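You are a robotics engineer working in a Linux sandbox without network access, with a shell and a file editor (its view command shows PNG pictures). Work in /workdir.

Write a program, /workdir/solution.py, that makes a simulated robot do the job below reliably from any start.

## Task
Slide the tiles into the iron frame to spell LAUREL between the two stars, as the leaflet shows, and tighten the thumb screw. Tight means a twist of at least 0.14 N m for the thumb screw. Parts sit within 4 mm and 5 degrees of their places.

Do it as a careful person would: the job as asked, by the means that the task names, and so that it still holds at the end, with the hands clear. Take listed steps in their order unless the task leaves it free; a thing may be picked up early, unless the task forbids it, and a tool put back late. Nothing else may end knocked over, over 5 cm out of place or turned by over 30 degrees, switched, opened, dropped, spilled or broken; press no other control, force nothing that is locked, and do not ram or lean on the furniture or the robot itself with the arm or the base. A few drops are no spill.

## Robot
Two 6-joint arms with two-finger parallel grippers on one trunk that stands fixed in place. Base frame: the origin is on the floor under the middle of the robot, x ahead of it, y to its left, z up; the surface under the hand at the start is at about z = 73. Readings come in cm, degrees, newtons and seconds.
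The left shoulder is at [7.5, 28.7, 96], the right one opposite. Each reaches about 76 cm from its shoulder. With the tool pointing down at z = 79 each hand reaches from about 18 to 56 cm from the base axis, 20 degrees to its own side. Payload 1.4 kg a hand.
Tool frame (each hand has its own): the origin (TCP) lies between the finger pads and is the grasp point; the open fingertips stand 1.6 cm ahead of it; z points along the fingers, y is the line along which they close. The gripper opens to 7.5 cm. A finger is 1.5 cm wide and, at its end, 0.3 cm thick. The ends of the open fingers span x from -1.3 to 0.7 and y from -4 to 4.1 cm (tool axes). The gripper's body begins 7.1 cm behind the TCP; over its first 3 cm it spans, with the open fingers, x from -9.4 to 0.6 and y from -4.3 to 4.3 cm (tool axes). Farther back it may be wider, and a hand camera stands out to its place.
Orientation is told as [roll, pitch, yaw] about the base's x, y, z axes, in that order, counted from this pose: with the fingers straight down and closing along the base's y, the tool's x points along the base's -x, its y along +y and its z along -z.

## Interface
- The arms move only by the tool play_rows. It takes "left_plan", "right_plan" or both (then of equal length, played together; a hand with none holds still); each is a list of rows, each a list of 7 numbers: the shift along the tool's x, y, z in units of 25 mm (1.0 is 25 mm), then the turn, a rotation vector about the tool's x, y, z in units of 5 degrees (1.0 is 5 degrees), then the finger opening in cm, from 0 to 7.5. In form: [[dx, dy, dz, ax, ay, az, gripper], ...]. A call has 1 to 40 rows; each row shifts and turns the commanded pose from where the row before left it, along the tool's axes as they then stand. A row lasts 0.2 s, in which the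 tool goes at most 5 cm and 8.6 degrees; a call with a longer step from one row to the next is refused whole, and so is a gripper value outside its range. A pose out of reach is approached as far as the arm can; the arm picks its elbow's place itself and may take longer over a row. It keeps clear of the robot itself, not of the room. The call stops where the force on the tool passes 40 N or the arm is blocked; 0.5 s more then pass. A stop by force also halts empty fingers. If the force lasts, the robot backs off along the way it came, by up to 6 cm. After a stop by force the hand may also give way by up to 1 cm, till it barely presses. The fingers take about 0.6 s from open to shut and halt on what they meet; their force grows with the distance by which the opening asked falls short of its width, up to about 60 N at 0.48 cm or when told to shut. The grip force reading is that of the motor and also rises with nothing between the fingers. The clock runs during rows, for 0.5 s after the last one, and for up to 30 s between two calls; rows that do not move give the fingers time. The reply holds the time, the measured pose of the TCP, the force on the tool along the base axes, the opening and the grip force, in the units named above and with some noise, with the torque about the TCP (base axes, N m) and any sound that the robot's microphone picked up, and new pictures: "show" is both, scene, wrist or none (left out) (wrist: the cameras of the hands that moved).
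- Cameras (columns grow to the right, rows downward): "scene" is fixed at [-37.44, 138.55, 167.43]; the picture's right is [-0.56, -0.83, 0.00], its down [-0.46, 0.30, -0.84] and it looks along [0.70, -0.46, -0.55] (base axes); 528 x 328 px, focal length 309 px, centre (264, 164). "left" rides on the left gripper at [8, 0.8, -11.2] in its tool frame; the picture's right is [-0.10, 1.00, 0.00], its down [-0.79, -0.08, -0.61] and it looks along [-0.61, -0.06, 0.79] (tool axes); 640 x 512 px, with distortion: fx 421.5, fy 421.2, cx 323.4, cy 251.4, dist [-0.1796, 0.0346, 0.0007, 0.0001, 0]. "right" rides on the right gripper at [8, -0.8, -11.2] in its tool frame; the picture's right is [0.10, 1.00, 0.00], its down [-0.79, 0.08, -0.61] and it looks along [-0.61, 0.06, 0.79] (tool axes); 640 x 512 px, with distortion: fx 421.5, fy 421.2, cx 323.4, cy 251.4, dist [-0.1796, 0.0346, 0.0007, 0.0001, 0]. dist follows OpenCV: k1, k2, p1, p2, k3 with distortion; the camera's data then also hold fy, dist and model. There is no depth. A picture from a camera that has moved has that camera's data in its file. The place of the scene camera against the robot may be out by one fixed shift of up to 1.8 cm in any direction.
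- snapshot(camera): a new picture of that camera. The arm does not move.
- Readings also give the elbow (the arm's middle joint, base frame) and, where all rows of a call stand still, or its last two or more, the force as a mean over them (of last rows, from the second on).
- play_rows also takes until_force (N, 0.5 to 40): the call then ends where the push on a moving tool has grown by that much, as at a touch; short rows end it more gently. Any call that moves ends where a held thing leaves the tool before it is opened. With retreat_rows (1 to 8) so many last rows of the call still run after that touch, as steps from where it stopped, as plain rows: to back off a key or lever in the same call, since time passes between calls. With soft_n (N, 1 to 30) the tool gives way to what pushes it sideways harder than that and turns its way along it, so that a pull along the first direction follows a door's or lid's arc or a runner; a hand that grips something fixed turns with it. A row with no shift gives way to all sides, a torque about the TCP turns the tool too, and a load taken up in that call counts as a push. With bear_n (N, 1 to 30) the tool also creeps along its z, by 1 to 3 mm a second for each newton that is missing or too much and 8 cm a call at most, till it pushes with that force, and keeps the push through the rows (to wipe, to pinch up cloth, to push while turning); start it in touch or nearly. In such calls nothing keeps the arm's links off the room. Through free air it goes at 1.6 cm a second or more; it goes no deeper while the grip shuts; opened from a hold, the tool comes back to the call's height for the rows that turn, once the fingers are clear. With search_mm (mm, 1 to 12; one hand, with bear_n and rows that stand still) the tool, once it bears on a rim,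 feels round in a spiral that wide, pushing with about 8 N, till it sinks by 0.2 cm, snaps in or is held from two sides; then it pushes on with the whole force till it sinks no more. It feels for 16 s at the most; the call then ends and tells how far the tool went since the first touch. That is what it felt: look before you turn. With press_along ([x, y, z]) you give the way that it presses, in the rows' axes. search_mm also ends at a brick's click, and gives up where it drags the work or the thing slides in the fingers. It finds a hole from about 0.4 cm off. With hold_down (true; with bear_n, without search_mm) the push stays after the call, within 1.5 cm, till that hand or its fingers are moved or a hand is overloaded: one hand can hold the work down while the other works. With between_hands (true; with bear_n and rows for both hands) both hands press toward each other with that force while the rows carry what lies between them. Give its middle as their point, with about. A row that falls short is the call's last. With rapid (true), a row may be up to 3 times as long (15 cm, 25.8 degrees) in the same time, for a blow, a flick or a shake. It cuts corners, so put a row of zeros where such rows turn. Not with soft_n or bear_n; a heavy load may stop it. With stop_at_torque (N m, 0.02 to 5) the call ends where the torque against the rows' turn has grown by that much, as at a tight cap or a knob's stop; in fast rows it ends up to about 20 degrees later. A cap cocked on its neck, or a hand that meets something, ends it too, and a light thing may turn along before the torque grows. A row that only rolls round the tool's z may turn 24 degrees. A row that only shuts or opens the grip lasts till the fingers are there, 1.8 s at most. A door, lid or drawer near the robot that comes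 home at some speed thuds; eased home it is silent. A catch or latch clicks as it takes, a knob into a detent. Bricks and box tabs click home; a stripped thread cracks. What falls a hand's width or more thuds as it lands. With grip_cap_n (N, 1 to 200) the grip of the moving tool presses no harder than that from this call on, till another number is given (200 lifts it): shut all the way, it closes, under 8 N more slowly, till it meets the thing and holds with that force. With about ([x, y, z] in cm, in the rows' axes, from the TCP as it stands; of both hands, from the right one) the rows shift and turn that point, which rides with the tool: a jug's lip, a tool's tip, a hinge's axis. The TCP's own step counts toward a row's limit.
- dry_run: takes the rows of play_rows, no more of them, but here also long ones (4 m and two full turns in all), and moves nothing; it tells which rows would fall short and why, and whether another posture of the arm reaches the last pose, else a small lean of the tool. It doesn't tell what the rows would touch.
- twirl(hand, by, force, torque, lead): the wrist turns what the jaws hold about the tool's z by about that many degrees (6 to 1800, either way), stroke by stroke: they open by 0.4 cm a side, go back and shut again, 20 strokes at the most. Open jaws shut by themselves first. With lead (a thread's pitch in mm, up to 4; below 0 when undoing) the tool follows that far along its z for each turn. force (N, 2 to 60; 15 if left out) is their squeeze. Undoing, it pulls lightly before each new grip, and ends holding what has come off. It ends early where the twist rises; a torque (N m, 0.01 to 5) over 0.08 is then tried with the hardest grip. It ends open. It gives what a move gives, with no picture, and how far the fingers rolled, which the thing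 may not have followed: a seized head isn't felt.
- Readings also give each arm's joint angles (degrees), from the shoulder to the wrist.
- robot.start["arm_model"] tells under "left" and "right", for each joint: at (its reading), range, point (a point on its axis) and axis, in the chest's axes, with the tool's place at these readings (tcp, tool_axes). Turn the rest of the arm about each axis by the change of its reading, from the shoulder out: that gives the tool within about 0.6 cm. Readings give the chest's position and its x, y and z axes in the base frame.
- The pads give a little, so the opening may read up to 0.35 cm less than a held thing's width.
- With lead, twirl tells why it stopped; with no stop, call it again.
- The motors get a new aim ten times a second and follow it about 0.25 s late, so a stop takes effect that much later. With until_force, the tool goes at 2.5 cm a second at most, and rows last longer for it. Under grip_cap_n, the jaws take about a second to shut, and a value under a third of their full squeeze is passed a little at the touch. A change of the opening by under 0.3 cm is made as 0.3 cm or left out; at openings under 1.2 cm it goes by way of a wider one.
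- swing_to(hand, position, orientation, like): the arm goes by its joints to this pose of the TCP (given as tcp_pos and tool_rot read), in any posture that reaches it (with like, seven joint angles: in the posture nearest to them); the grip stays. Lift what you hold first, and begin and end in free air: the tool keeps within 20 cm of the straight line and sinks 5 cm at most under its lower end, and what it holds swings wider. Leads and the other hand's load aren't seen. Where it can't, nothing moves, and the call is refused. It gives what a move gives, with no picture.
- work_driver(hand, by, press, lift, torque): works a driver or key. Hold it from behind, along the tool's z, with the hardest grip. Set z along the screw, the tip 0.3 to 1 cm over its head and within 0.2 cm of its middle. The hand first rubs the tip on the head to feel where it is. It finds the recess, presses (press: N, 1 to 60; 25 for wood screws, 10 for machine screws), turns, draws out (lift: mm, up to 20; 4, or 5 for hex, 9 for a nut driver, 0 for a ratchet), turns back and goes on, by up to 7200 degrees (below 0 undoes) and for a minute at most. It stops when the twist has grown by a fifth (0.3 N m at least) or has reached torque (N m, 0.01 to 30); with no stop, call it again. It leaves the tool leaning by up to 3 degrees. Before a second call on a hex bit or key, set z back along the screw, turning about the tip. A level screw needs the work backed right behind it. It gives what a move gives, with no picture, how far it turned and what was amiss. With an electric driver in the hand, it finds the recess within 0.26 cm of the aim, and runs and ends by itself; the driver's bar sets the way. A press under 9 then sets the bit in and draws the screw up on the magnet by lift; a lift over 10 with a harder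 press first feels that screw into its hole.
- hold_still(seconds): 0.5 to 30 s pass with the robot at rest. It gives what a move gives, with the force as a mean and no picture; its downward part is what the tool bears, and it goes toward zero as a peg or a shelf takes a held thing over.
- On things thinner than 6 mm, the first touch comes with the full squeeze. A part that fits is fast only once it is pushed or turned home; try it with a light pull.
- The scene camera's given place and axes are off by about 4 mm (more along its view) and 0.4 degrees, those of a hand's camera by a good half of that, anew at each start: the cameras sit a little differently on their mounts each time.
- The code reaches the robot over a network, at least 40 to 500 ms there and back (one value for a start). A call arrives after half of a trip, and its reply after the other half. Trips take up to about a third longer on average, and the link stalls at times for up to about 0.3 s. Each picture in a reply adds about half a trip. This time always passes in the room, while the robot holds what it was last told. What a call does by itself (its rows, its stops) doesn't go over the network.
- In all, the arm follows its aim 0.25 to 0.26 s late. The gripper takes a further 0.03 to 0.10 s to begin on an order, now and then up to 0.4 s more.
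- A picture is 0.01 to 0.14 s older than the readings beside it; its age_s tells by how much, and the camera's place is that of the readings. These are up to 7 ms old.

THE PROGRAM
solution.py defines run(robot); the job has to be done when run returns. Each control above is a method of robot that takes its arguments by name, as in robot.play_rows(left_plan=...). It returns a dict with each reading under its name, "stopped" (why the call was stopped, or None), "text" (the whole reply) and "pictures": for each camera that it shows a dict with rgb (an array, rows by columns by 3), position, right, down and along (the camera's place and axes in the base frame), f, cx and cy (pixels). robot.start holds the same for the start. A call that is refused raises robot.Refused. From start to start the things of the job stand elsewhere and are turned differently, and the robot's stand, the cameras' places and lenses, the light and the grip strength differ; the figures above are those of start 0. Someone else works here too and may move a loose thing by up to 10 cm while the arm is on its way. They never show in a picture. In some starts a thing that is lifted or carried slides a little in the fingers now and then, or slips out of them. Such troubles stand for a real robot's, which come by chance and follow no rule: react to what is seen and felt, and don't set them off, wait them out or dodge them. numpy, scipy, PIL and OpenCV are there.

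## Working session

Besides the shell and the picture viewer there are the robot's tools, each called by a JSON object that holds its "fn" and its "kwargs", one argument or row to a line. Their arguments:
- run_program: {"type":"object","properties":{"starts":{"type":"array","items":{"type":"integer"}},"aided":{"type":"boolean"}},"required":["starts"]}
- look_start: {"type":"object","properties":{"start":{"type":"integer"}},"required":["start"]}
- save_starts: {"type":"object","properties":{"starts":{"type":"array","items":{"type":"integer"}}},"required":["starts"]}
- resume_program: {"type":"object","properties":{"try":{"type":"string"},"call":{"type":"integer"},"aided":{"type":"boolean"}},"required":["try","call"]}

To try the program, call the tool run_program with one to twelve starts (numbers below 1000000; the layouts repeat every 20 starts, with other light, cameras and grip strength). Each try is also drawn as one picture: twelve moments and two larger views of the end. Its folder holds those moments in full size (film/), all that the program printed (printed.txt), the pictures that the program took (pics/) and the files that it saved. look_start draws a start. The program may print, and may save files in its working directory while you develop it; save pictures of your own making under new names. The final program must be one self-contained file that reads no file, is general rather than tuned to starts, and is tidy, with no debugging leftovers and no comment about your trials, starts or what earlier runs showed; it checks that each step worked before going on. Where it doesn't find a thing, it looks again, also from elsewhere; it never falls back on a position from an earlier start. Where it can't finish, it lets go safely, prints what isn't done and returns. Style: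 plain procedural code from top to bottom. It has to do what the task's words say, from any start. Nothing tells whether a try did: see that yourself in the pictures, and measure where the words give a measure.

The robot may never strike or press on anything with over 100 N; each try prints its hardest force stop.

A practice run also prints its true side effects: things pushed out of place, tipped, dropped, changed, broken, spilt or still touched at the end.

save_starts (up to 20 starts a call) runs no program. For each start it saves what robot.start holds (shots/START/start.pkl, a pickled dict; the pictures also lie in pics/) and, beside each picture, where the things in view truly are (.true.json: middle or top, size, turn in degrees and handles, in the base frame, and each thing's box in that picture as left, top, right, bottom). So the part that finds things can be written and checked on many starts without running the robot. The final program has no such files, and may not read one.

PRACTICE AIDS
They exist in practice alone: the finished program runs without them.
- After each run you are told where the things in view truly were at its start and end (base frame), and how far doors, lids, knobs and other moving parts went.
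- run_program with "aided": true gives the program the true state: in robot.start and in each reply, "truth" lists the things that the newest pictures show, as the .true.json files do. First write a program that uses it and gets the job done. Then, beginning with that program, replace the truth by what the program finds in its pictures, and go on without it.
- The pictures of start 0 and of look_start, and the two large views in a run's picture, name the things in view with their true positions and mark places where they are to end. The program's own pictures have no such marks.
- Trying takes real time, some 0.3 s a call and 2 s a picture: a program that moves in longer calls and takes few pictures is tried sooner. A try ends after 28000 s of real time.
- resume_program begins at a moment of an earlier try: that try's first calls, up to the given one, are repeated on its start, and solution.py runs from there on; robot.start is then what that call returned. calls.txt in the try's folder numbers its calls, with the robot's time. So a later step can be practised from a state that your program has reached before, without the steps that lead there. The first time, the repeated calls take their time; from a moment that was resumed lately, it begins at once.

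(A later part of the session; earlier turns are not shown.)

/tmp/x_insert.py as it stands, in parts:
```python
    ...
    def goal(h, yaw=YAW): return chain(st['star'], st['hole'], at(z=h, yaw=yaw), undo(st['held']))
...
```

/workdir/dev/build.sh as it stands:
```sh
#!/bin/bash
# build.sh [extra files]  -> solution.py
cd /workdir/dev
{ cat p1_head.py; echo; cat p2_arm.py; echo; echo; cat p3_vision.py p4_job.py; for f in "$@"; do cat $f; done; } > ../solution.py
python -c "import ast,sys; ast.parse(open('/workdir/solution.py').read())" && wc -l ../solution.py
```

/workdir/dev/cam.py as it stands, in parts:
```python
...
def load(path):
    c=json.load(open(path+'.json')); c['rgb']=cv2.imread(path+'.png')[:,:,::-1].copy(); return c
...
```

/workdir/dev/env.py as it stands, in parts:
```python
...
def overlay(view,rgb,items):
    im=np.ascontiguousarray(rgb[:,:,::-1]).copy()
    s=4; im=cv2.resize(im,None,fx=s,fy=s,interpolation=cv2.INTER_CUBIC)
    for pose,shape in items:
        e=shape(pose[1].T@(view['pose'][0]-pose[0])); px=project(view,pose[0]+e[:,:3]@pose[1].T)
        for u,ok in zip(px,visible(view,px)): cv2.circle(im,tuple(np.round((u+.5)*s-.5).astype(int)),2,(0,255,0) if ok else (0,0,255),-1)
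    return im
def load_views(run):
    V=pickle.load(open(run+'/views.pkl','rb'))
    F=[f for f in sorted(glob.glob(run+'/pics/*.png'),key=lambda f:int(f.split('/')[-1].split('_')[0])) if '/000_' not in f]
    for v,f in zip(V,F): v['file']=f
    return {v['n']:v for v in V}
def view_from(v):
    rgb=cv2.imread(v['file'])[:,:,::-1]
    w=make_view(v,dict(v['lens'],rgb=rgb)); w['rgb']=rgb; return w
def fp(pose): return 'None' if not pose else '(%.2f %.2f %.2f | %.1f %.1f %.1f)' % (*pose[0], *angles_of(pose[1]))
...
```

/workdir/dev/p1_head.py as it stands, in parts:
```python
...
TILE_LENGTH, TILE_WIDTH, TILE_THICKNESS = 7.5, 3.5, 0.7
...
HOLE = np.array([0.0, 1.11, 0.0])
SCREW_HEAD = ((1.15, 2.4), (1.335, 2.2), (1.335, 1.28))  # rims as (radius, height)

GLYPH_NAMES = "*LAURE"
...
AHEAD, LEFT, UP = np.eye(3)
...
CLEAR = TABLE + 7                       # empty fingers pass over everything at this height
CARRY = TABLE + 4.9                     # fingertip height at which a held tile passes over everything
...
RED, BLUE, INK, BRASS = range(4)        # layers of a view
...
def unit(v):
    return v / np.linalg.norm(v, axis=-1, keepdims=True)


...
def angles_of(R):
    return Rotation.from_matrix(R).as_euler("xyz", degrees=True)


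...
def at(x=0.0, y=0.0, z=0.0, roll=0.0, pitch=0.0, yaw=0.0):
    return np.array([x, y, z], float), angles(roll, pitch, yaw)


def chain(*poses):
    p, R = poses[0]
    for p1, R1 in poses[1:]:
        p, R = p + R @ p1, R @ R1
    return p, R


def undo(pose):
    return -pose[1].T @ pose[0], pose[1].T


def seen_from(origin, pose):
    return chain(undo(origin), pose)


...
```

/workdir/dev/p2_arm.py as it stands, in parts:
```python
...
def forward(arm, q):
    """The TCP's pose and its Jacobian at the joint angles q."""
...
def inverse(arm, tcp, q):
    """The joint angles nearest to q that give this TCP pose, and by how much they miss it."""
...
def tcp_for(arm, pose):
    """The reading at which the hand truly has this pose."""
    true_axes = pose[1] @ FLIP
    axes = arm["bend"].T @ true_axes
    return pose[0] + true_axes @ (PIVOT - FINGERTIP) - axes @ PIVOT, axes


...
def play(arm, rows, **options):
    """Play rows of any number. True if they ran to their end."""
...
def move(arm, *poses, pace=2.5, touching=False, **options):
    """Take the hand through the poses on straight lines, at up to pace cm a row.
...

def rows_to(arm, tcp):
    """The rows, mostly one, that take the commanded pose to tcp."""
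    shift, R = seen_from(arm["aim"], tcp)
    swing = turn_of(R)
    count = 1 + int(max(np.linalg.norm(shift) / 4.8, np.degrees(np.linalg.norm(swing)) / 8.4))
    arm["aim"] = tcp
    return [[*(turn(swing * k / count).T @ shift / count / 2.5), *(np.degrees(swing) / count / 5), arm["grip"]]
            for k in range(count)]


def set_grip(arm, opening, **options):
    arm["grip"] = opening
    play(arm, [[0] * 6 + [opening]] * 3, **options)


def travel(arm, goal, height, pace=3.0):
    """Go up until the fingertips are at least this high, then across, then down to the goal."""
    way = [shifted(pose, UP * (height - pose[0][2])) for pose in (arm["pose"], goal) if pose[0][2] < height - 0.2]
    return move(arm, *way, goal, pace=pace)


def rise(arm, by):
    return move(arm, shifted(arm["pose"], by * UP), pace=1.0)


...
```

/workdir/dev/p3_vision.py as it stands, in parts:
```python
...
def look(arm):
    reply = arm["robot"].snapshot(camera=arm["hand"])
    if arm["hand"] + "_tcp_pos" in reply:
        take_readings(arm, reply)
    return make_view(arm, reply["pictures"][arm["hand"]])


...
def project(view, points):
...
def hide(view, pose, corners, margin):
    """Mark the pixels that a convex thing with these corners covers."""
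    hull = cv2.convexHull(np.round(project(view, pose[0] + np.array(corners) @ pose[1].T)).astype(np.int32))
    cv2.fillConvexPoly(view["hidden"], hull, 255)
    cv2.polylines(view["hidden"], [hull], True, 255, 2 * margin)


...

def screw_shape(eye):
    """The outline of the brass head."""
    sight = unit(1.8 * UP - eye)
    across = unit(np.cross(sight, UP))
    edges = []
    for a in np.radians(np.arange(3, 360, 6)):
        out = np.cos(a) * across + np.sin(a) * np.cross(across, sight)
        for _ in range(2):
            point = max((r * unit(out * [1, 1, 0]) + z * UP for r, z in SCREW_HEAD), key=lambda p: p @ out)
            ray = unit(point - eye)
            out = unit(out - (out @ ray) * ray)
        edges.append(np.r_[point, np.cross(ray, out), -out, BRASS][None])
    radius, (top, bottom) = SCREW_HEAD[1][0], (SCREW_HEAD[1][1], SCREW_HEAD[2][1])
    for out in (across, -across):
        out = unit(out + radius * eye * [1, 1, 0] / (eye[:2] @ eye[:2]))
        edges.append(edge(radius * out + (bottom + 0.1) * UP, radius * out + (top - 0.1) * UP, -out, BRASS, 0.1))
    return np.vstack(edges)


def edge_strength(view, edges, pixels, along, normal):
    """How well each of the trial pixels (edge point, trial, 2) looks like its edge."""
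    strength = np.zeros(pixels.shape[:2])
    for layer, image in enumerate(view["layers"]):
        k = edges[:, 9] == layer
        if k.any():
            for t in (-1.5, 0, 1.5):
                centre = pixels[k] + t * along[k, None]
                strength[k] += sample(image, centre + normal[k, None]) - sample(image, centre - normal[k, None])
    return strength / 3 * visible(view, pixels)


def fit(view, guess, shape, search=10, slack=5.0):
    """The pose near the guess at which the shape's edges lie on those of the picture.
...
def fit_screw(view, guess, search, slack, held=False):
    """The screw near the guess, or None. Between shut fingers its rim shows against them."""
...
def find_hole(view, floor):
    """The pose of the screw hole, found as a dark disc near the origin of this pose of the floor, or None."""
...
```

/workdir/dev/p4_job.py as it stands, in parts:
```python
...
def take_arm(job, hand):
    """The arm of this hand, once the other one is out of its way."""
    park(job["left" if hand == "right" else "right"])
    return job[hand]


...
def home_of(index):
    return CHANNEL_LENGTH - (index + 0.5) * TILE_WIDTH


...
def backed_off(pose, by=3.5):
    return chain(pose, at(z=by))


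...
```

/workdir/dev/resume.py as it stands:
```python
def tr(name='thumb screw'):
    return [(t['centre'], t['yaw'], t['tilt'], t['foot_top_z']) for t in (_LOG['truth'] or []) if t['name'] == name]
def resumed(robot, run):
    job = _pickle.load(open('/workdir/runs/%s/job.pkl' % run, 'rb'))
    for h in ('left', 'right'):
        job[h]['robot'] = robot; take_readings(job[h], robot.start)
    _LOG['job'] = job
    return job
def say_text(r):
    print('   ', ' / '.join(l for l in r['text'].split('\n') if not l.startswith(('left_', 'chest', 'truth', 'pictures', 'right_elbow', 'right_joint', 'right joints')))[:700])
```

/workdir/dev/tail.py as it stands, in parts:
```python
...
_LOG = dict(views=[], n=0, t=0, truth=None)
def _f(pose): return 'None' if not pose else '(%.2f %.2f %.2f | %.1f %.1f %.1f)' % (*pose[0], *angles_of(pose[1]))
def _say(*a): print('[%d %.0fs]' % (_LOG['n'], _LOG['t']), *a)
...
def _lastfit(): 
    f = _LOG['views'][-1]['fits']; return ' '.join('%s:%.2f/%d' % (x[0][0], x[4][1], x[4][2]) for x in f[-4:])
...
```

View /tmp/m.png

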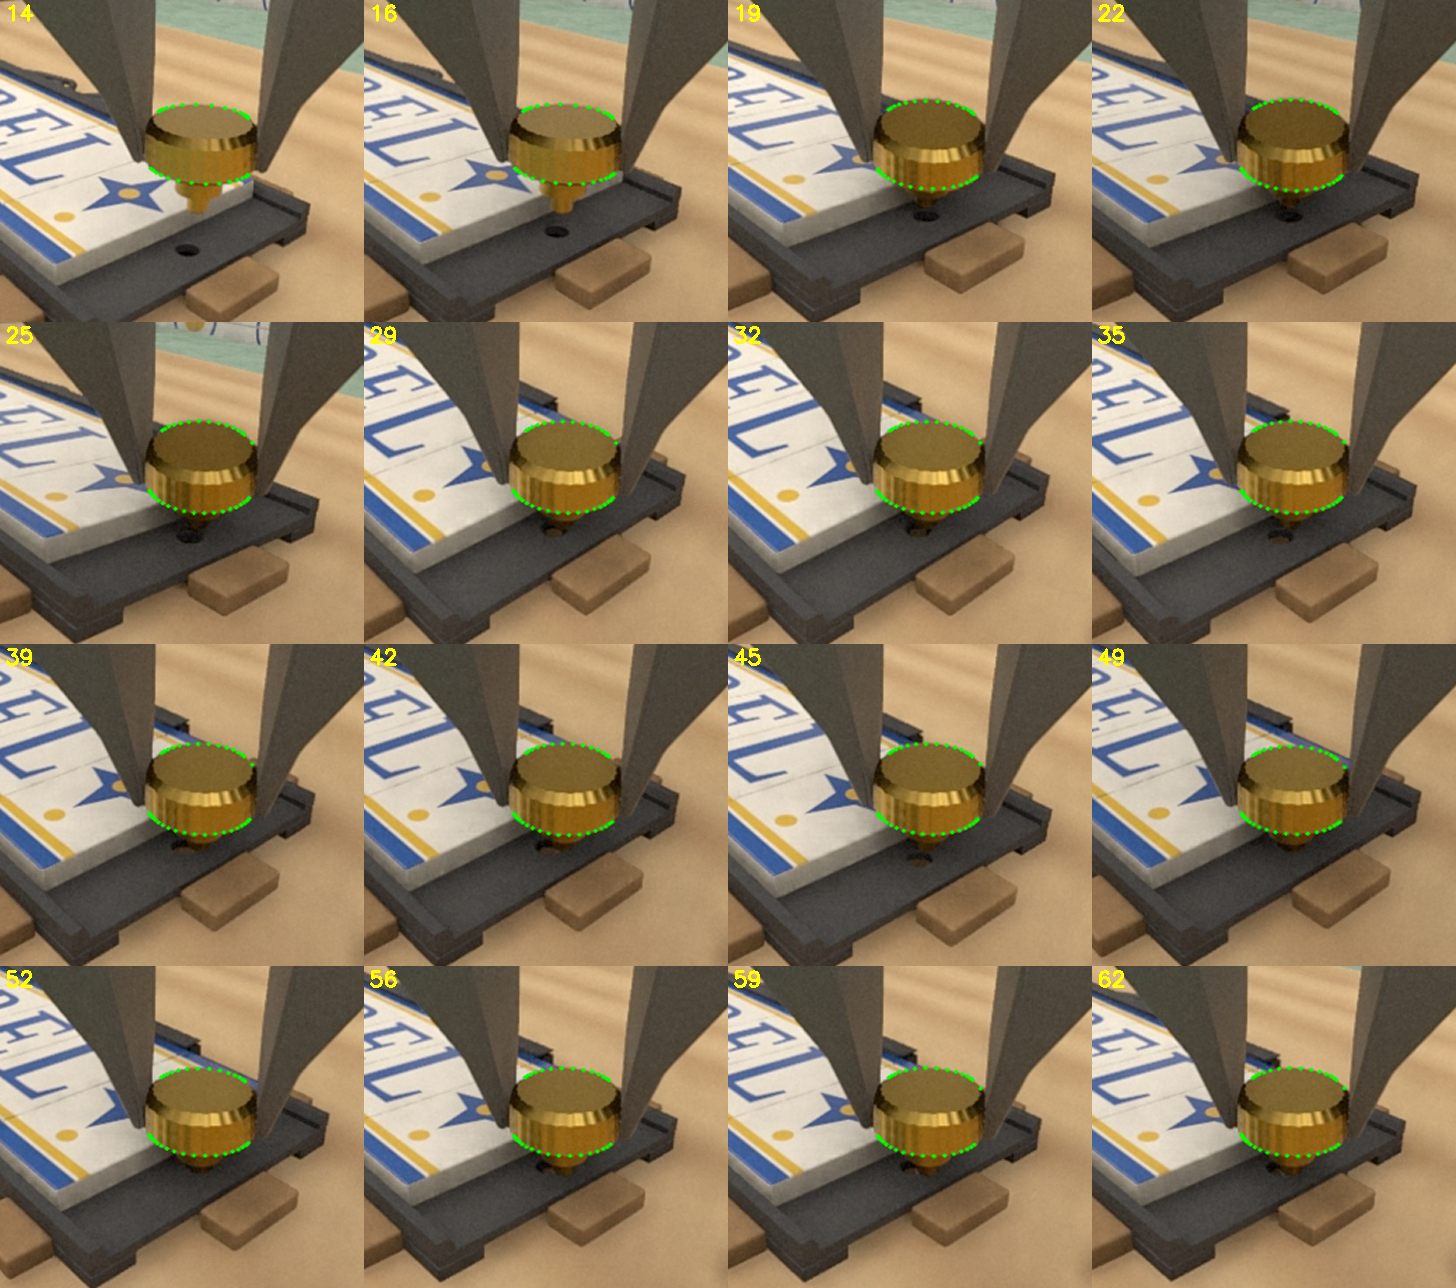

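```bash
cd /workdir && cat dev/moves.py; cat > /tmp/a.py <<'E'
exec(open('/workdir/dev/env.py').read())
for run in ('021_start12','016_start12'):
  for m in pickle.load(open(f'/workdir/runs/{run}/moves.pkl','rb')):
    print(m['n'], 'err', m['pose'][0]-m['goal'][0], 'dq', m['qt']-m['q0'], 'miss', m['q']-m['qt'], 'cmd-q', m['qc']-m['q'], m['F'])
  print(m['lag'])
E
python /tmp/a.py
```

```text
import pickle,sys,numpy as np
np.set_printoptions(precision=2,suppress=True,linewidth=220,floatmode='fixed',sign=' ')
M=pickle.load(open(sys.argv[1]+'/moves.pkl','rb'))
a,b=(int(sys.argv[2]),int(sys.argv[3])) if len(sys.argv)>3 else (0,9999)
for m in M:
    if a<=m['n']<=b: print('%3d %s %-9s'%(m['n'],m['hand'][0],m['by'][:9]),'err',m['pose'][0]-m['goal'][0],'go',np.clip(m['qt']-m['q0'],-9.9,9.9)[:4],'lead',(m['qc']-m['qt'])[:4],'lag',(m['qc']-m['q'])[:4],'Fz',m['F'][2])
1 err [-0.05 -0.25  0.06] dq [-16.53  18.99 -29.63   2.64   2.39 -26.21] miss [-0.16 -0.3   0.47 -0.27  0.29  0.16] cmd-q [-0.11  1.31 -0.73  0.14 -0.03 -0.55] [-0.9, 0.3, 1.4]
3 err [-0.09 -0.07  0.  ] dq [ 0.02  7.52 -7.9   0.48 -0.38 -0.28] miss [-0.04 -0.22  0.4  -0.16  0.04 -0.08] cmd-q [-0.03  1.3  -1.51  0.64  0.15 -0.01] [-5.2, -0.6, 0.9]
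5 err [ 0.24 -0.15  0.16] dq [ 0.35  0.3  -0.29 -0.05  0.14  0.33] miss [-0.13 -0.02 -0.12 -0.35  0.19  0.2 ] cmd-q [ 0.06  1.16 -1.09  0.22 -0.01 -0.28] [-5.3, -2.2, 0.8]
7 err [ 0.18 -0.22  0.15] dq [ 0.28  0.16 -0.18  0.51 -0.1  -0.07] miss [-0.27 -0.15  0.15 -0.45 -0.17 -0.16] cmd-q [ 0.2   1.29 -1.36  0.98 -0.03 -0.27] [-2.2, -0.1, 0.1]
9 err [ 0.16 -0.24  0.13] dq [ 0.26  0.12 -0.14  0.49  0.16  0.15] miss [-0.28 -0.18  0.26 -0.55 -0.11 -0.08] cmd-q [ 0.21  1.32 -1.48  1.08  0.3  -0.  ] [0.0, 0.4, 0.6]
11 err [-0.47 -0.11 -0.69] dq [-0.   -2.8  -1.84  4.63  0.    0.  ] miss [-0.07  0.37  0.46  0.27 -0.02 -0.01] cmd-q [-0.08 -0.73 -1.67  0.25  0.02 -0.25] [0.3, -0.1, -2.2]
13 err [-0.34 -0.27 -0.6 ] dq [ 14.26 -27.97  51.62 -25.02  -7.59 -11.35] miss [-0.09  0.65  0.1   0.35  0.2   0.01] cmd-q [ 0.02  0.48 -0.35 -0.48 -0.39 -0.45] [-0.7, -1.0, 0.6]
15 err [-0.23 -0.17 -0.28] dq [ 0.43  0.75  0.96 -3.21 -0.06  0.1 ] miss [-0.1   0.34 -0.2   0.74  0.03  0.04] cmd-q [ 0.05  0.81 -0.08 -0.96 -0.27 -0.13] [0.0, -0.7, -0.2]
17 err [ 0.21 -0.07 -0.04] dq [ 0.31  0.39 -0.05 -0.85  0.16 -0.06] miss [-0.1   0.32 -0.45  0.15  0.15 -0.08] cmd-q [ 0.08  0.73 -0.87 -0.52  0.04 -0.35] [-2.1, -0.7, 0.3]
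18 err [0.03 0.04 0.06] dq [ 0.1   0.81  0.74 -1.56 -0.15  0.08] miss [-0.04 -0.1   0.14 -0.29 -0.1   0.25] cmd-q [ 0.02  1.08 -0.37 -0.12 -0.15 -0.34] [0.3, -0.5, 2.1]
26 err [ 0.08 -0.17 -0.06] dq [-0.   -1.34 -0.3   1.64 -0.   -0.  ] miss [-0.22  0.27 -0.61  0.86  0.01 -0.11] cmd-q [ 0.1  -0.72 -0.6  -0.41 -0.05 -0.15] [0.6, -0.2, -2.1]
27 err [ 0.07 -0.08 -0.2 ] dq [  1.03   4.66 -14.08  20.81   1.63  -1.28] miss [-0.08  0.36 -0.09 -0.19  0.11 -0.06] cmd-q [ 0.06  0.62 -0.97  0.49  0.04 -0.38] [-0.7, 0.1, 0.1]
28 err [ 0.05 -0.08 -0.14] dq [ 0.08  0.57  0.47 -1.11 -0.11  0.06] miss [-0.07  0.45 -0.54  0.5   0.05 -0.19] cmd-q [ 0.07  0.43  0.32 -0.9  -0.3   0.1 ] [-0.8, -1.1, 1.5]
36 err [ 0.1   0.06 -0.24] dq [ 0.   -1.09 -0.41  1.5   0.   -0.  ] miss [ 0.07  0.74 -0.77  0.41  0.1   0.08] cmd-q [-0.18 -1.26 -0.28 -0.06 -0.16 -0.34] [-0.2, 0.7, -1.2]
37 err [ 0.27 -0.03  0.02] dq [ 0.52 -0.3  -0.4   2.17  1.81  1.65] miss [-0.24  0.34 -0.62  0.22 -0.31 -0.46] cmd-q [ 0.24 -1.01 -0.27  0.02  0.43  0.37] [-0.1, -1.0, -1.9]
38 err [ 0.16 -0.11 -0.  ] dq [ 0.24  0.6   0.99 -1.53  0.3   0.46] miss [-0.29  0.33 -0.67  0.61 -0.34 -0.54] cmd-q [ 0.29  0.55  0.44 -1.01  0.54  0.57] [-1.0, -0.5, 2.0]
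46 err [-0.07 -0.14 -0.19] dq [-0.   -1.11 -0.4   1.51 -0.    0.  ] miss [-0.12  0.29 -0.11  0.24 -0.01 -0.08] cmd-q [ 0.01 -0.96 -0.63 -0.05 -0.02 -0.12] [-0.2, 0.6, -1.3]
47 err [-0.04 -0.16 -0.23] dq [-0.65  0.28 -1.28  2.88 -2.04  0.2 ] miss [-0.18  0.21  0.26 -0.34 -0.04 -0.16] cmd-q [-0.05  0.67 -0.97  0.47 -0.2   0.19] [-0.9, 0.0, -1.6]
48 err [ 0.14 -0.12 -0.12] dq [ 0.18  0.74  0.1  -0.97  0.04  0.16] miss [-0.12  0.34 -0.28  0.01  0.18 -0.1 ] cmd-q [ 0.12  0.49  0.06 -0.42  0.02  0.13] [-0.3, 0.1, 2.2]
53 err [ 0.12  0.07 -0.2 ] dq [ 0.   -1.08 -0.41  1.49  0.    0.  ] miss [ 0.08  0.36  0.02 -0.61  0.09 -0.08] cmd-q [-0.17 -1.1  -0.8   0.82 -0.1  -0.12] [-0.6, 0.1, -1.3]
54 err [ 0.14 -0.01  0.11] dq [-1.02 -2.26  4.14 -4.32 -1.27 -0.21] miss [ 0.01  0.18 -0.76  0.84  0.12 -0.28] cmd-q [-0.2  -1.01  0.53 -1.25 -0.35 -0.14] [2.3, 1.2, -1.6]
55 err [ 0.05 -0.02 -0.08] dq [-0.01  0.82  1.11 -2.2  -0.12  0.28] miss [-0.01  0.25 -0.29  0.23  0.03 -0.21] cmd-q [-0.08  0.58  0.22 -0.78 -0.29  0.23] [-0.8, -0.9, 0.9]
63 err [-0.01 -0.02 -0.03] dq [-0.   -1.18 -0.39  1.56 -0.    0.  ] miss [-0.03  0.24 -0.5   0.7  -0.06 -0.01] cmd-q [-0.06 -1.11 -0.28 -0.34  0.03 -0.15] [-0.8, -0.2, -1.7]
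[[-0.19 -0.87 -0.78 -0.55 -0.26 -0.35]
 [-0.    0.83 -0.08  0.37  0.2   0.03]]
1 err [ 0.   -0.27  0.08] dq [-17.11  27.71 -43.68   8.02   2.05 -26.68] miss [-0.18 -0.33  0.55 -0.43  0.33  0.23] cmd-q [-0.09  1.34 -0.81  0.3  -0.07 -0.63] [0.9, 0.4, 1.0]
3 err [ 0.02 -0.23 -0.13] dq [ 0.84  0.57  3.2  -3.62  0.05  0.31] miss [-0.23  0.16  0.   -0.13 -0.06 -0.07] cmd-q [ 0.16  0.93 -1.11  0.61  0.23 -0.02] [-5.3, -0.7, 0.9]
5 err [-0.19 -0.11 -0.41] dq [ 0.45 -1.53  2.3  -0.82  0.18  0.25] miss [-0.09  0.29  0.24 -0.09 -0.07 -0.14] cmd-q [ 0.08 -0.64 -0.5  -0.03  0.25  0.05] [2.2, -1.5, -0.6]
7 err [-0.13 -0.14 -0.28] dq [ 0.08 -0.42 -0.34  0.33  0.06  0.12] miss [-0.13  0.38 -0.28  0.43 -0.02 -0.08] cmd-q [ 0.11 -0.74 -0.83  0.05  0.2  -0.  ] [-1.5, 0.0, -1.2]
9 err [ 0.11 -0.04 -0.05] dq [ 0.07 -0.2   0.03 -0.35 -0.    0.04] miss [-0.04 -0.01  0.32 -0.69  0.01 -0.06] cmd-q [ 0.03 -0.34 -1.01  0.56 -0.02 -0.21] [-0.8, -0.7, -0.4]
11 err [-0.44 -0.1  -0.72] dq [ 0.   -2.8  -1.83  4.63 -0.    0.  ] miss [-0.05  0.02  1.42 -0.84  0.01 -0.06] cmd-q [-0.07 -0.38 -2.53  1.32 -0.01 -0.21] [0.8, -0.2, -2.1]
13 err [-0.2  -0.26 -0.44] dq [ 14.46 -27.57  50.31 -22.92  -7.2  -11.29] miss [-0.11  0.39  0.37 -0.22  0.28 -0.02] cmd-q [ 0.1   0.66 -0.61  0.08 -0.47 -0.43] [0.6, -0.6, 1.0]
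15 err [-0.36 -0.08 -0.29] dq [ 0.54  1.08  0.49 -2.37 -0.15 -0.02] miss [0.17 0.11 0.31 0.25 0.28 0.13] cmd-q [-0.15  0.94 -0.65 -0.32 -0.54 -0.4 ] [-0.1, -0.8, -0.3]
17 err [-0.19 -0.27 -0.3 ] dq [-0.08  1.19 -0.01 -1.86 -0.23 -0.06] miss [-0.18  0.28  0.04  0.39  0.14 -0.08] cmd-q [-0.05  0.75 -0.87 -0.53 -0.4  -0.38] [-1.4, -0.1, 1.1]
19 err [-0.04 -0.15 -0.16] dq [ 0.37 -0.35  1.   -2.52  0.25  0.08] miss [-0.1   0.24 -0.15  0.3   0.19  0.17] cmd-q [ 0.07 -0.6  -0.27 -0.53 -0.01 -0.26] [2.3, 0.6, -1.5]
21 err [-0.19 -0.15 -0.24] dq [-0.28 -0.21 -0.02  0.06 -1.09 -0.01] miss [-0.01  0.22 -0.01  0.41  0.18 -0.07] cmd-q [-0.22 -0.58 -0.81  0.22 -0.44 -0.2 ] [0.8, -0.4, -1.4]
23 err [0.16 0.1  0.01] dq [ 0.01 -0.24 -0.04 -0.24 -0.15  0.05] miss [ 0.09  0.21 -0.28 -0.12  0.05 -0.07] cmd-q [-0.21 -0.57 -0.98 -0.19 -0.36 -0.01] [-0.1, 0.2, -1.5]
25 err [-0.14 -0.01  0.45] dq [ 0.3   1.5   0.83 -2.75  0.73  0.  ] miss [-0.14 -0.76 -0.47  1.78 -0.42  0.18] cmd-q [ 0.11  1.72  0.08 -2.06  0.55 -0.45] [-4.4, -2.8, 8.8]
27 err [0.05 0.09 0.82] dq [-0.15  1.03  2.04 -4.49 -0.05 -0.17] miss [ 0.   -1.32 -0.32  1.52 -0.12  0.35] cmd-q [-0.23  2.27 -0.06 -1.8  -0.19 -0.8 ] [-3.4, -4.0, 10.5]
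[[-0.23 -0.36 -1.19 -0.28 -0.31 -0.45]
 [-0.03  0.96 -0.38  0.53  0.13 -0.09]]
```

```bash
cd /workdir && cat > /tmp/a.py <<'E'
exec(open('/workdir/dev/env.py').read())
def rims(count, *sizes):
    a = np.linspace(0, 2 * np.pi, count, endpoint=False)
    return np.vstack([np.c_[r * np.cos(a), r * np.sin(a), np.full(count, z)] for r, z in sizes])
SCREW_PARTS = (rims(60, (1.15, 2.4), (1.335, 2.2), (1.335, 1.28)), rims(28, (0.55, 1.28), (0.55, 0.5)), rims(16, (0.28, 0.5), (0.28, 0)))
def shape2(eye):
    sight = unit(1.8 * UP - eye)
    plane = np.linalg.svd(sight[None])[2][1:].T
    def flat(points):
        return np.float32((points - eye) @ plane * np.linalg.norm(eye) / ((points - eye) @ sight)[..., None])
    hulls = [part[cv2.convexHull(flat(part), returnPoints=False)[:, 0]] for part in SCREW_PARTS]
    edges = []
    for hull in hulls:
        others = [flat(other) for other in hulls if other is not hull]
        for a, b in zip(hull, np.roll(hull, 1, 0)):
            for point in np.linspace(a, b, 2 * max(1, round(np.linalg.norm(b - a) / 0.12)) + 1)[1::2]:
                if all(cv2.pointPolygonTest(other, flat(point), True) < -0.08 for other in others):
                    edges.append(np.r_[point, unit(b - a), hull.mean(0) - point, BRASS])
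    return np.array(edges)
V=load_views('/workdir/runs/021_start12'); ims=[]
for n,v in V.items():
    w=view_from(v); f=[f for f in v['fits'] if f[0]=='screw_shape'][0]
    if v['width']<3: w['hidden'][:]=0
    tt=[(t['centre'],t['tilt']) for t in v['truth'] if t['name']=='thumb screw']
    a=fit(w,f[1],screw_shape,12,8); t0=time.time(); b=fit(w,f[1],shape2,12,8); t0=time.time()-t0
    print(n,tt,fp(a[0]),'%.2f/%d'%a[1:],'|',fp(b[0]),'%.2f/%d'%b[1:],'%.2f'%t0)
    if n in (8,12,14,16,19,29,49,56):
        im=overlay(w,(255*(w['rgb']/255.)**0.6).astype(np.uint8),[(b[0],shape2)]); u=(project(w,b[0][0]+[0,0,1.1])[0]*4).astype(int)
        ims.append(im[u[1]-220:u[1]+220,u[0]-200:u[0]+200][::-1,::-1])
cv2.imwrite('/tmp/m.png',np.vstack([np.hstack(ims[:4]),np.hstack(ims[4:])]))
E
python /tmp/a.py
```

```text
2 [([64.4, -24.0, 76.1], 0)] (64.34 -24.34 75.15 | -0.3 3.2 10.0) 0.91/67 | (64.46 -24.31 75.10 | -0.2 2.3 7.3) 0.78/70 0.04
4 [([64.4, -24.0, 76.1], 0)] (64.32 -24.06 75.03 | -0.2 3.0 10.0) 0.81/60 | (64.41 -24.05 75.00 | -0.3 2.2 10.6) 0.64/60 0.04
6 [([64.4, -24.0, 76.1], 0)] (64.34 -23.92 75.06 | -0.7 2.9 10.0) 0.80/59 | (64.39 -23.91 75.04 | -0.6 2.4 8.7) 0.66/62 0.04
8 [([64.4, -24.0, 76.1], 0)] (64.34 -23.93 75.08 | -0.6 2.7 10.0) 0.88/65 | (64.48 -23.90 75.04 | -0.9 2.0 9.3) 0.64/60 0.04
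12 [([63.9, -24.0, 78.2], 2)] (64.05 -24.09 77.31 | 0.3 2.4 9.9) 0.86/64 | (64.02 -24.09 77.33 | 0.5 2.3 11.7) 0.92/85 0.04
14 [([46.7, -13.6, 77.9], 1)] (46.64 -13.36 76.63 | 0.4 1.4 37.5) 0.84/62 | (46.60 -13.39 76.64 | 0.3 1.5 35.5) 0.89/83 0.04
16 [([46.7, -13.4, 77.2], 1)] (46.70 -13.02 75.91 | 0.3 0.2 37.7) 0.86/64 | (46.66 -13.07 75.93 | -0.1 0.4 37.8) 0.81/74 0.03
19 [([47.1, -13.0, 76.5], 13)] (47.21 -12.49 75.17 | 0.3 -10.8 37.9) 0.78/58 | (47.21 -12.48 75.17 | 0.6 -11.1 38.1) 0.80/66 0.03
22 [([47.1, -13.0, 76.5], 13)] (47.19 -12.54 75.24 | 0.0 -10.3 37.8) 0.80/59 | (47.16 -12.54 75.25 | 0.4 -10.2 37.9) 0.71/59 0.03
25 [([47.3, -13.0, 76.4], 14)] (47.57 -12.48 75.15 | -1.7 -12.9 37.2) 0.65/48 | (47.45 -12.55 75.19 | -1.7 -11.5 39.4) 0.70/58 0.03
29 [([47.1, -13.2, 76.4], 2)] (47.05 -12.93 75.03 | -0.1 0.9 37.9) 0.85/63 | (47.05 -12.91 75.03 | 0.3 0.2 37.9) 0.72/60 0.03
32 [([47.1, -13.2, 76.4], 2)] (47.05 -13.06 75.14 | -0.5 1.0 37.8) 0.86/64 | (47.09 -13.00 75.11 | -0.0 0.3 37.0) 0.57/47 0.03
35 [([47.4, -13.0, 76.4], 5)] (47.41 -12.88 75.10 | 0.1 -2.6 39.6) 0.78/58 | (47.41 -12.86 75.10 | 0.7 -2.9 38.8) 0.80/67 0.03
39 [([47.2, -13.5, 76.4], 2)] (47.04 -13.26 75.06 | 0.1 0.6 38.1) 0.77/57 | (47.07 -13.22 75.04 | 0.6 -0.1 36.7) 0.76/64 0.03
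42 [([47.2, -13.4, 76.4], 2)] (47.09 -13.26 75.09 | 0.2 0.4 38.0) 0.72/53 | (47.16 -13.17 75.05 | 1.2 -0.5 38.5) 0.75/61 0.03
45 [([47.3, -12.9, 76.4], 5)] (47.30 -12.70 75.09 | -2.4 -1.7 37.9) 0.70/52 | (47.35 -12.63 75.06 | -1.9 -2.5 40.0) 0.77/63 0.03
49 [([46.9, -13.1, 76.2], 0)] (46.79 -12.96 74.86 | 0.1 2.8 37.8) 0.81/60 | (46.79 -12.97 74.86 | 0.0 2.2 37.8) 0.69/59 0.03
52 [([46.9, -13.1, 76.2], 0)] (46.83 -13.02 74.89 | -0.2 3.0 37.8) 0.84/62 | (46.85 -13.00 74.89 | 0.1 2.2 37.7) 0.75/65 0.03
56 [([46.9, -13.6, 76.4], 3)] (46.93 -13.41 75.05 | -0.9 -0.6 37.9) 0.77/57 | (46.95 -13.37 75.03 | -0.3 -1.1 37.8) 0.78/68 0.03
59 [([46.9, -13.6, 76.4], 3)] (46.92 -13.39 75.09 | -1.0 -0.6 37.8) 0.77/57 | (46.89 -13.42 75.11 | -0.9 -0.5 38.0) 0.77/67 0.03
62 [([46.9, -13.5, 76.4], 4)] (46.97 -13.38 75.07 | -1.0 -2.3 37.1) 0.69/51 | (46.95 -13.37 75.08 | -0.4 -2.3 38.0) 0.76/66 0.03
```

View /tmp/m.png

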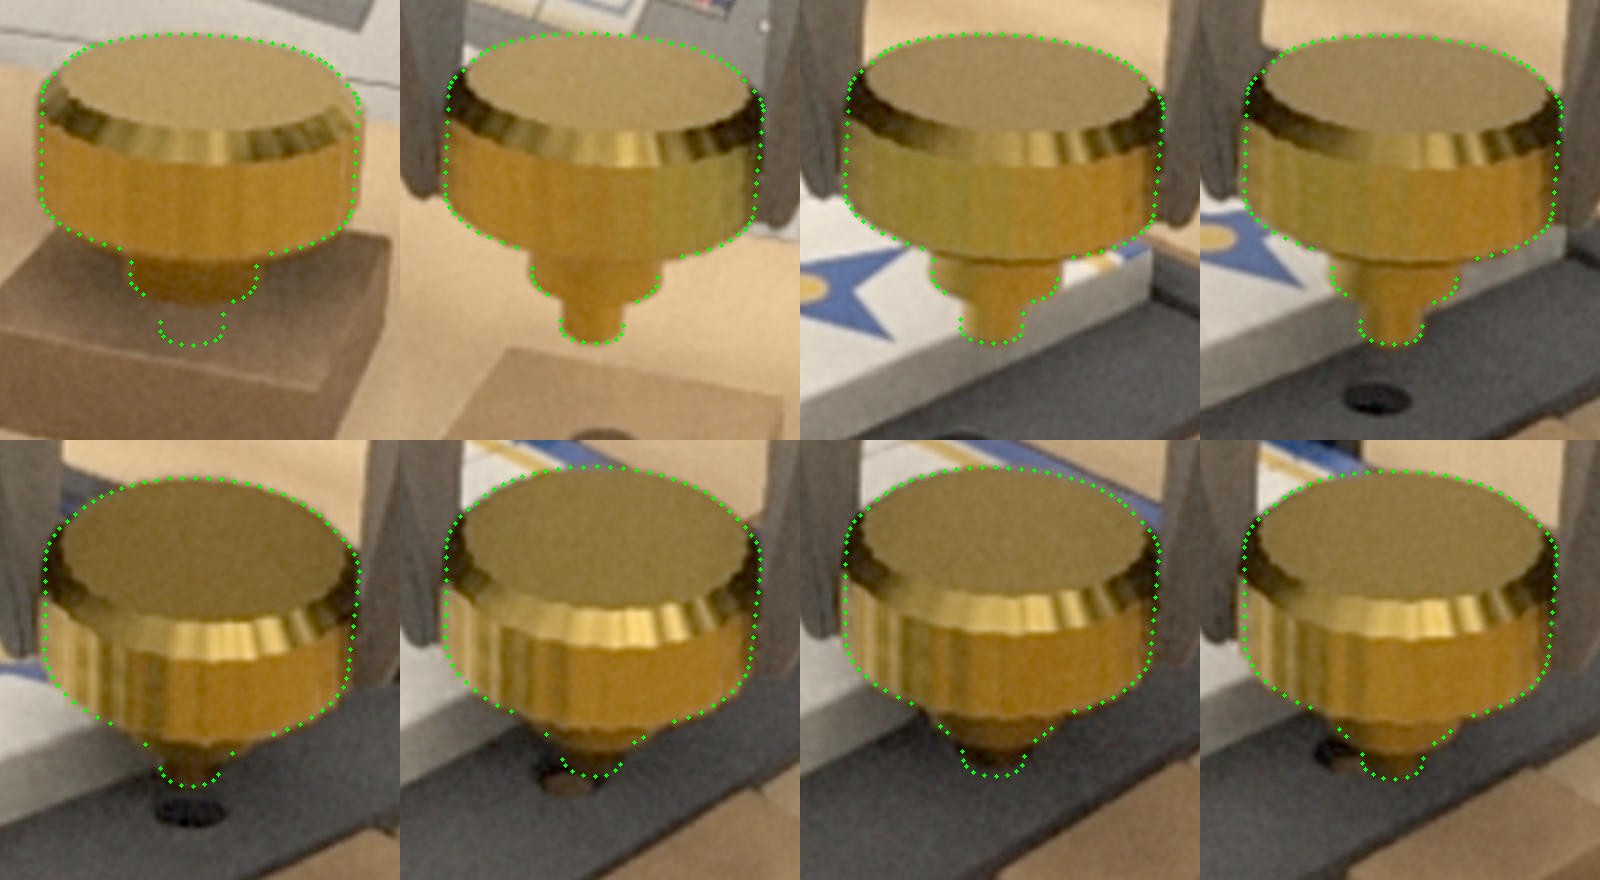

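```bash
cd /workdir/dev && python - <<'E'
s=open('p3_vision.py').read()
a=s.index('def screw_shape(eye):'); b=s.index('def edge_strength')
s=s[:a]+'''def screw_parts():
    """Points on the rims of head, collar and thread."""
    return [np.array([[r * np.cos(a), r * np.sin(a), z] for r, z in rims
                      for a in np.linspace(0, 2 * np.pi, round(50 * r), endpoint=False)]) for rims in SCREW_RIMS]


def screw_shape(eye):
    """The outline of the brass screw."""
    sight = unit(SCREW_MIDDLE * UP - eye)
    plane = np.linalg.norm(eye) * np.linalg.svd(sight[None])[2][1:].T

    def flat(points):
        return np.float32((points - eye) @ plane / ((points - eye) @ sight)[..., None])

    hulls = [part[cv2.convexHull(flat(part), returnPoints=False)[:, 0]] for part in screw_parts()]
    edges = []
    for hull in hulls:
        others = [flat(other) for other in hulls if other is not hull]
        for a, b in zip(hull, np.roll(hull, 1, 0)):
            for point in np.linspace(a, b, 2 * max(1, round(np.linalg.norm(b - a) / 0.12)) + 1)[1::2]:
                if all(cv2.pointPolygonTest(other, flat(point), True) < -0.08 for other in others):
                    edges.append(np.r_[point, unit(b - a), hull.mean(0) - point, BRASS])
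    return np.array(edges)


'''+s[b:]
open('p3_vision.py','w').write(s)
s=open('p1_head.py').read()
s=s.replace('''SCREW_HEAD = ((1.15, 2.4), (1.335, 2.2), (1.335, 1.28))  # rims as (radius, height)
''','''SCREW_RIMS = (((1.15, 2.4), (1.335, 2.2), (1.335, 1.28)),  # head, collar and thread as (radius, height)
              ((0.55, 1.28), (0.55, 0.5)), ((0.28, 0.5), (0.28, 0.0)))
SCREW_MIDDLE, SCREW_WIDTH = 1.75, 2.67  # the height of the middle of its head, and the head's width
''')
open('p1_head.py','w').write(s)
s=open('p2_arm.py').read()
s=s.replace('''def rows_to(arm, tcp):''','''def creep(arm, goal, tolerance=0.04):
    """Bring the hand to a pose close by more exactly than one move can.

    Each joint's command is raised by what the joint still lacks, until it gets over its friction.
    """
    target = inverse(arm, tcp_for(arm, goal), arm["q"])[0]
    for _ in range(10):
        if np.linalg.norm(goal[0] - arm["pose"][0]) < tolerance:
            return
        way = np.sign(target - arm["q"]) * (np.abs(target - arm["q"]) > 0.02)
        lead = inverse(arm, arm["aim"], arm["q"])[0] - arm["q"]
        least = arm["lag"].mean(0) + 0.3 * way * np.diff(arm["lag"], axis=0)[0]
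        lead = np.where(way * (least - lead) > 0, least, lead)
        if not play(arm, rows_to(arm, forward(arm, target + lead)[0])):
            return


def rows_to(arm, tcp):''')
open('p2_arm.py','w').write(s)
E
cat >> resume.py <<'E'
def save(job, **more):
    _pickle.dump({k: ({a: b for a, b in v.items() if a != 'robot'} if k in ('left', 'right') else v) for k, v in dict(job, **more).items()}, open('job.pkl', 'wb'))
E
cat > /tmp/common.py <<'E'
def measure(job, st, update=False, tag=''):
    arm = job['right']
    view = look(arm); s = fit_screw(view, chain(arm['pose'], st['held']), 12, 8.0, arm['width'] < 3)
    if s:
        s = chain(s, at(yaw=-angles_of(seen_from(chain(arm['pose'], st['held']), s)[1])[2]))
        st['held'] = seen_from(arm['pose'], s)
        for part in screw_parts(): hide(view, s, part, 1)
    t = fit(view, st['star'], tile_shape, 16, 1.0)
    if t[1] > 0.7 and t[2] > 45: st['star'] = at(*t[0][0], yaw=angles_of(t[0][1])[2])
    h = find_hole(view, chain(st['star'], st['hole']))
    if h and update: st['hole'] = seen_from(st['star'], h)
    H = chain(st['star'], st['hole'])
    _say(tag, 'screw in hole', _f(s and seen_from(H, s)), 'held', _f(st['held']), 'hole', update and h and seen_from(st['star'], h)[0], 'hand', arm['pose'][0], 'F', arm['reply']['right_wrist_force'], arm['reply']['right_torque'], _lastfit(), tr())
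    return s and seen_from(H, s)[0]
def goal_of(st, h, yaw): return chain(st['star'], st['hole'], at(z=h, yaw=yaw), undo(st['held']))
_creep = creep
def creep(arm, goal, **k):
    n = _LOG['n']; e0 = arm['pose'][0] - goal[0]
    _creep(arm, goal, **k); _say('   creep', _LOG['n'] - n, e0, '->', arm['pose'][0] - goal[0])
E
cat > /tmp/x.py <<'E'
def experiment(robot):
    job = resumed(robot, '014_start12')
    arm = take_arm(job, "right")
    screw = at(64.4, -24, 74.9, yaw=10)
    grasp = at(-0.2, 0, 1.15, pitch=-35)
    arm["grip"] = 5
    travel(arm, backed_off(chain(screw, grasp)), CLEAR + 1)
    def see(guess, search):
        view = look(arm); s = fit_screw(view, guess, search, 2.0, arm['width'] < 3)
        _say('screw', _f(s), 'hand-in-screw', _f(s and seen_from(s, arm['pose'])), 'w', arm['width'], _lastfit(), tr())
        return s
    screw = at(*see(screw, 30)[0], yaw=10)
    move(arm, backed_off(chain(screw, grasp), 1.8), chain(screw, grasp), pace=1.0)
    for _ in range(3):
        screw = at(*(see(screw, 12) or screw)[0], yaw=10)
        if np.abs(arm["pose"][0] - chain(screw, grasp)[0]).max() < 0.15: break
        creep(arm, chain(screw, grasp), tolerance=0.1)
    set_grip(arm, 0, grip_cap_n=50)
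    rise(arm, 3)
    held = seen_from(arm['pose'], see(chain(arm['pose'], undo(grasp)), 12) or chain(arm['pose'], undo(grasp)))
    YAW = 40
    st = dict(held=held, star=chain(job['frame'], at(0, home_of(7), TILE_THICKNESS)), hole=at(0, HOLE[1] - home_of(7), -TILE_THICKNESS))
    travel(arm, goal_of(st, 2.0, YAW), CARRY + 1.5, pace=2)
    measure(job, st, True)
    move(arm, goal_of(st, 1.2, YAW), pace=0.8); measure(job, st, True)
    move(arm, goal_of(st, 0.8, YAW), pace=0.5)
    for k in range(3):
        for h in (0.45, 0.3, 0.18):
            creep(arm, goal_of(st, h, YAW)); m = measure(job, st)
        creep(arm, goal_of(st, -0.1, YAW), tolerance=0.08); m = measure(job, st, tag='DOWN')
        if k < 2: rise(arm, 1.0); move(arm, goal_of(st, 0.8, YAW), pace=0.5)
    save(job, st=st)
E
./build.sh tail.py resume.py /tmp/common.py /tmp/x.py
```

```text
1154 ../solution.py
```

{"fn": "resume_program", "kwargs": {
  "try": "014_start12",
  "call": 281,
  "aided": true
}}

```text
start 12: the program ran to its end; ended at 585 s after 127 calls; force stops 0; side effects: sign screw is still touched; picture: runs/022_start12/film.png
truly, at the start (base frame, cm): star tile middle [56.1, 22.5, 75.6], turned -88.0 degrees; letter l tile middle [45.4, -20.5, 75.6], turned -93.0 degrees; letter a tile middle [56.1, -27.5, 75.6], turned -89.0 degrees; letter u tile middle [45.4, 29.5, 75.6], turned 88.0 degrees; letter r tile middle [56.1, -20.5, 75.6], turned -92.0 degrees; letter e tile middle [45.4, -27.5, 75.6], turned -87.0 degrees; letter l tile middle [56.1, 29.5, 75.6], turned 91.0 degrees; star tile middle [45.4, 22.5, 75.6], turned -91.0 degrees; thumb screw middle [64.4, -24.0, 76.1], turned -90.0 degrees
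truly, at the end (base frame, cm): star tile middle [46.8, -10.6, 75.5], turned -90.0 degrees; letter l tile middle [46.9, 10.4, 75.5], turned -90.0 degrees; letter a tile middle [46.8, 6.9, 75.5], turned -90.0 degrees; letter u tile middle [46.8, 3.4, 75.5], turned -90.0 degrees; letter r tile middle [46.8, -0.1, 75.5], turned -90.0 degrees; letter e tile middle [46.9, -3.6, 75.5], turned -90.0 degrees; letter l tile middle [46.8, -7.1, 75.5], turned -90.0 degrees; star tile middle [46.9, 13.9, 75.5], turned -90.0 degrees; thumb screw middle [46.8, -13.2, 76.2], turned -60.0 degrees; iron frame middle [46.8, 0.9, 75.3], turned -90.0 degrees; tile work board middle [55.4, 1.0, 74.2], turned -90.0 degrees; house sign leaflet middle [82.9, -37.5, 86.3], turned -90.0 degrees
]    creep 4 [-0.1   0.    0.24] -> [ 0.   -0.02 -0.01]
[65 538s]  screw in hole (-0.18 0.02 0.41 | -0.1 4.8 40.8) held (-0.41 0.01 -1.13 | -0.6 38.2 0.0) hole False hand [ 46.43 -13.23  76.51] F [-2.4, 0.0, -0.7] [0.0, 0.01, 0.0] s:0.64/61 t:1.00/64 [([46.7, -13.2, 76.7], -60.0, 3, [75.4, 78.0])]
[73 544s]    creep 8 [-0.1   0.08  0.14] -> [ 0.04 -0.01 -0.01]
[74 544s]  screw in hole (-0.05 -0.11 0.16 | -0.2 0.2 39.8) held (-0.48 -0.01 -1.05 | -0.7 38.5 0.0) hole False hand [ 46.57 -13.32  76.36] F [-0.5, -0.2, -1.5] [-0.04, 0.01, -0.03] s:0.59/57 t:0.89/58 [([46.8, -13.4, 76.5], -62.0, 2, [75.2, 77.7])]
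[78 548s]    creep 4 [-0.06 -0.1  -0.02] -> [-0.01  0.01 -0.03]
[79 548s]  screw in hole (0.01 0.01 0.12 | -0.3 -2.2 40.0) held (-0.51 -0.01 -1.04 | -0.7 36.3 0.0) hole False hand [ 46.61 -13.21  76.35] F [-1.0, 0.3, -1.0] [0.02, -0.02, -0.01] s:0.67/63 t:0.91/58 [([46.9, -13.2, 76.4], -60.0, 5, [75.0, 77.7])]
[89 556s]    creep 10 [-0.03 -0.01  0.21] -> [0.15 0.09 0.17]
[90 556s] DOWN screw in hole (0.36 0.05 0.10 | 0.6 -0.8 39.7) held (-0.41 0.01 -1.16 | -0.1 35.7 0.0) hole False hand [ 46.79 -13.1   76.31] F [-0.7, -1.2, 1.4] [-0.02, 0.03, 0.07] s:0.70/64 t:0.97/65 [([47.2, -13.2, 76.4], -60.0, 3, [75.1, 77.7])]
[102 567s]    creep 10 [ 0.05 -0.08  0.17] -> [-0.03 -0.03 -0.03]
[103 567s]  screw in hole (-0.14 0.17 0.45 | -0.1 -0.0 40.3) held (-0.40 0.00 -1.18 | -0.4 35.6 0.0) hole False hand [ 46.41 -13.15  76.63] F [0.4, 0.0, 0.5] [-0.04, -0.01, 0.0] s:0.74/69 t:0.98/63 [([46.7, -13.0, 76.8], -59.0, 2, [75.5, 78.0])]
[113 576s]    creep 10 [-0.14  0.17  0.15] -> [-0.05 -0.09 -0.03]
[114 576s]  screw in hole (-0.05 -0.18 0.16 | -0.2 -0.1 39.9) held (-0.40 -0.00 -1.19 | -0.6 35.3 0.0) hole False hand [ 46.49 -13.41  76.45] F [-0.4, -0.2, -2.8] [0.0, -0.01, -0.02] s:0.84/79 t:1.00/63 [([46.8, -13.4, 76.5], -60.0, 2, [75.2, 77.7])]
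[122 582s]    creep 8 [-0.06 -0.17 -0.02] -> [-0.01  0.03 -0.  ]
[123 582s]  screw in hole (0.30 0.22 0.17 | 0.5 -8.8 40.1) held (-0.15 0.02 -1.36 | 0.1 26.6 0.2) hole False hand [ 46.55 -13.2   76.47] F [2.5, 0.9, -1.2] [-0.02, -0.01, -0.02] s:0.75/64 t:0.95/61 [([47.0, -13.1, 76.5], -59.0, 11, [75.0, 78.0])]
[126 585s]    creep 3 [0.17 0.08 0.19] -> [ 0.01  0.03 -0.03]
[127 585s] DOWN screw in hole (0.13 0.15 -0.17 | 0.4 1.7 40.1) held (-0.12 0.05 -1.48 | 0.8 28.4 0.2) hole False hand [ 46.4  -13.25  76.26] F [2.5, 0.1, -1.6] [0.0, 0.19, 0.03] s:0.81/70 t:0.97/71 [([46.8, -13.2, 76.2], -60.0, 0, [75.0, 77.5])]
[127 585s] END
```

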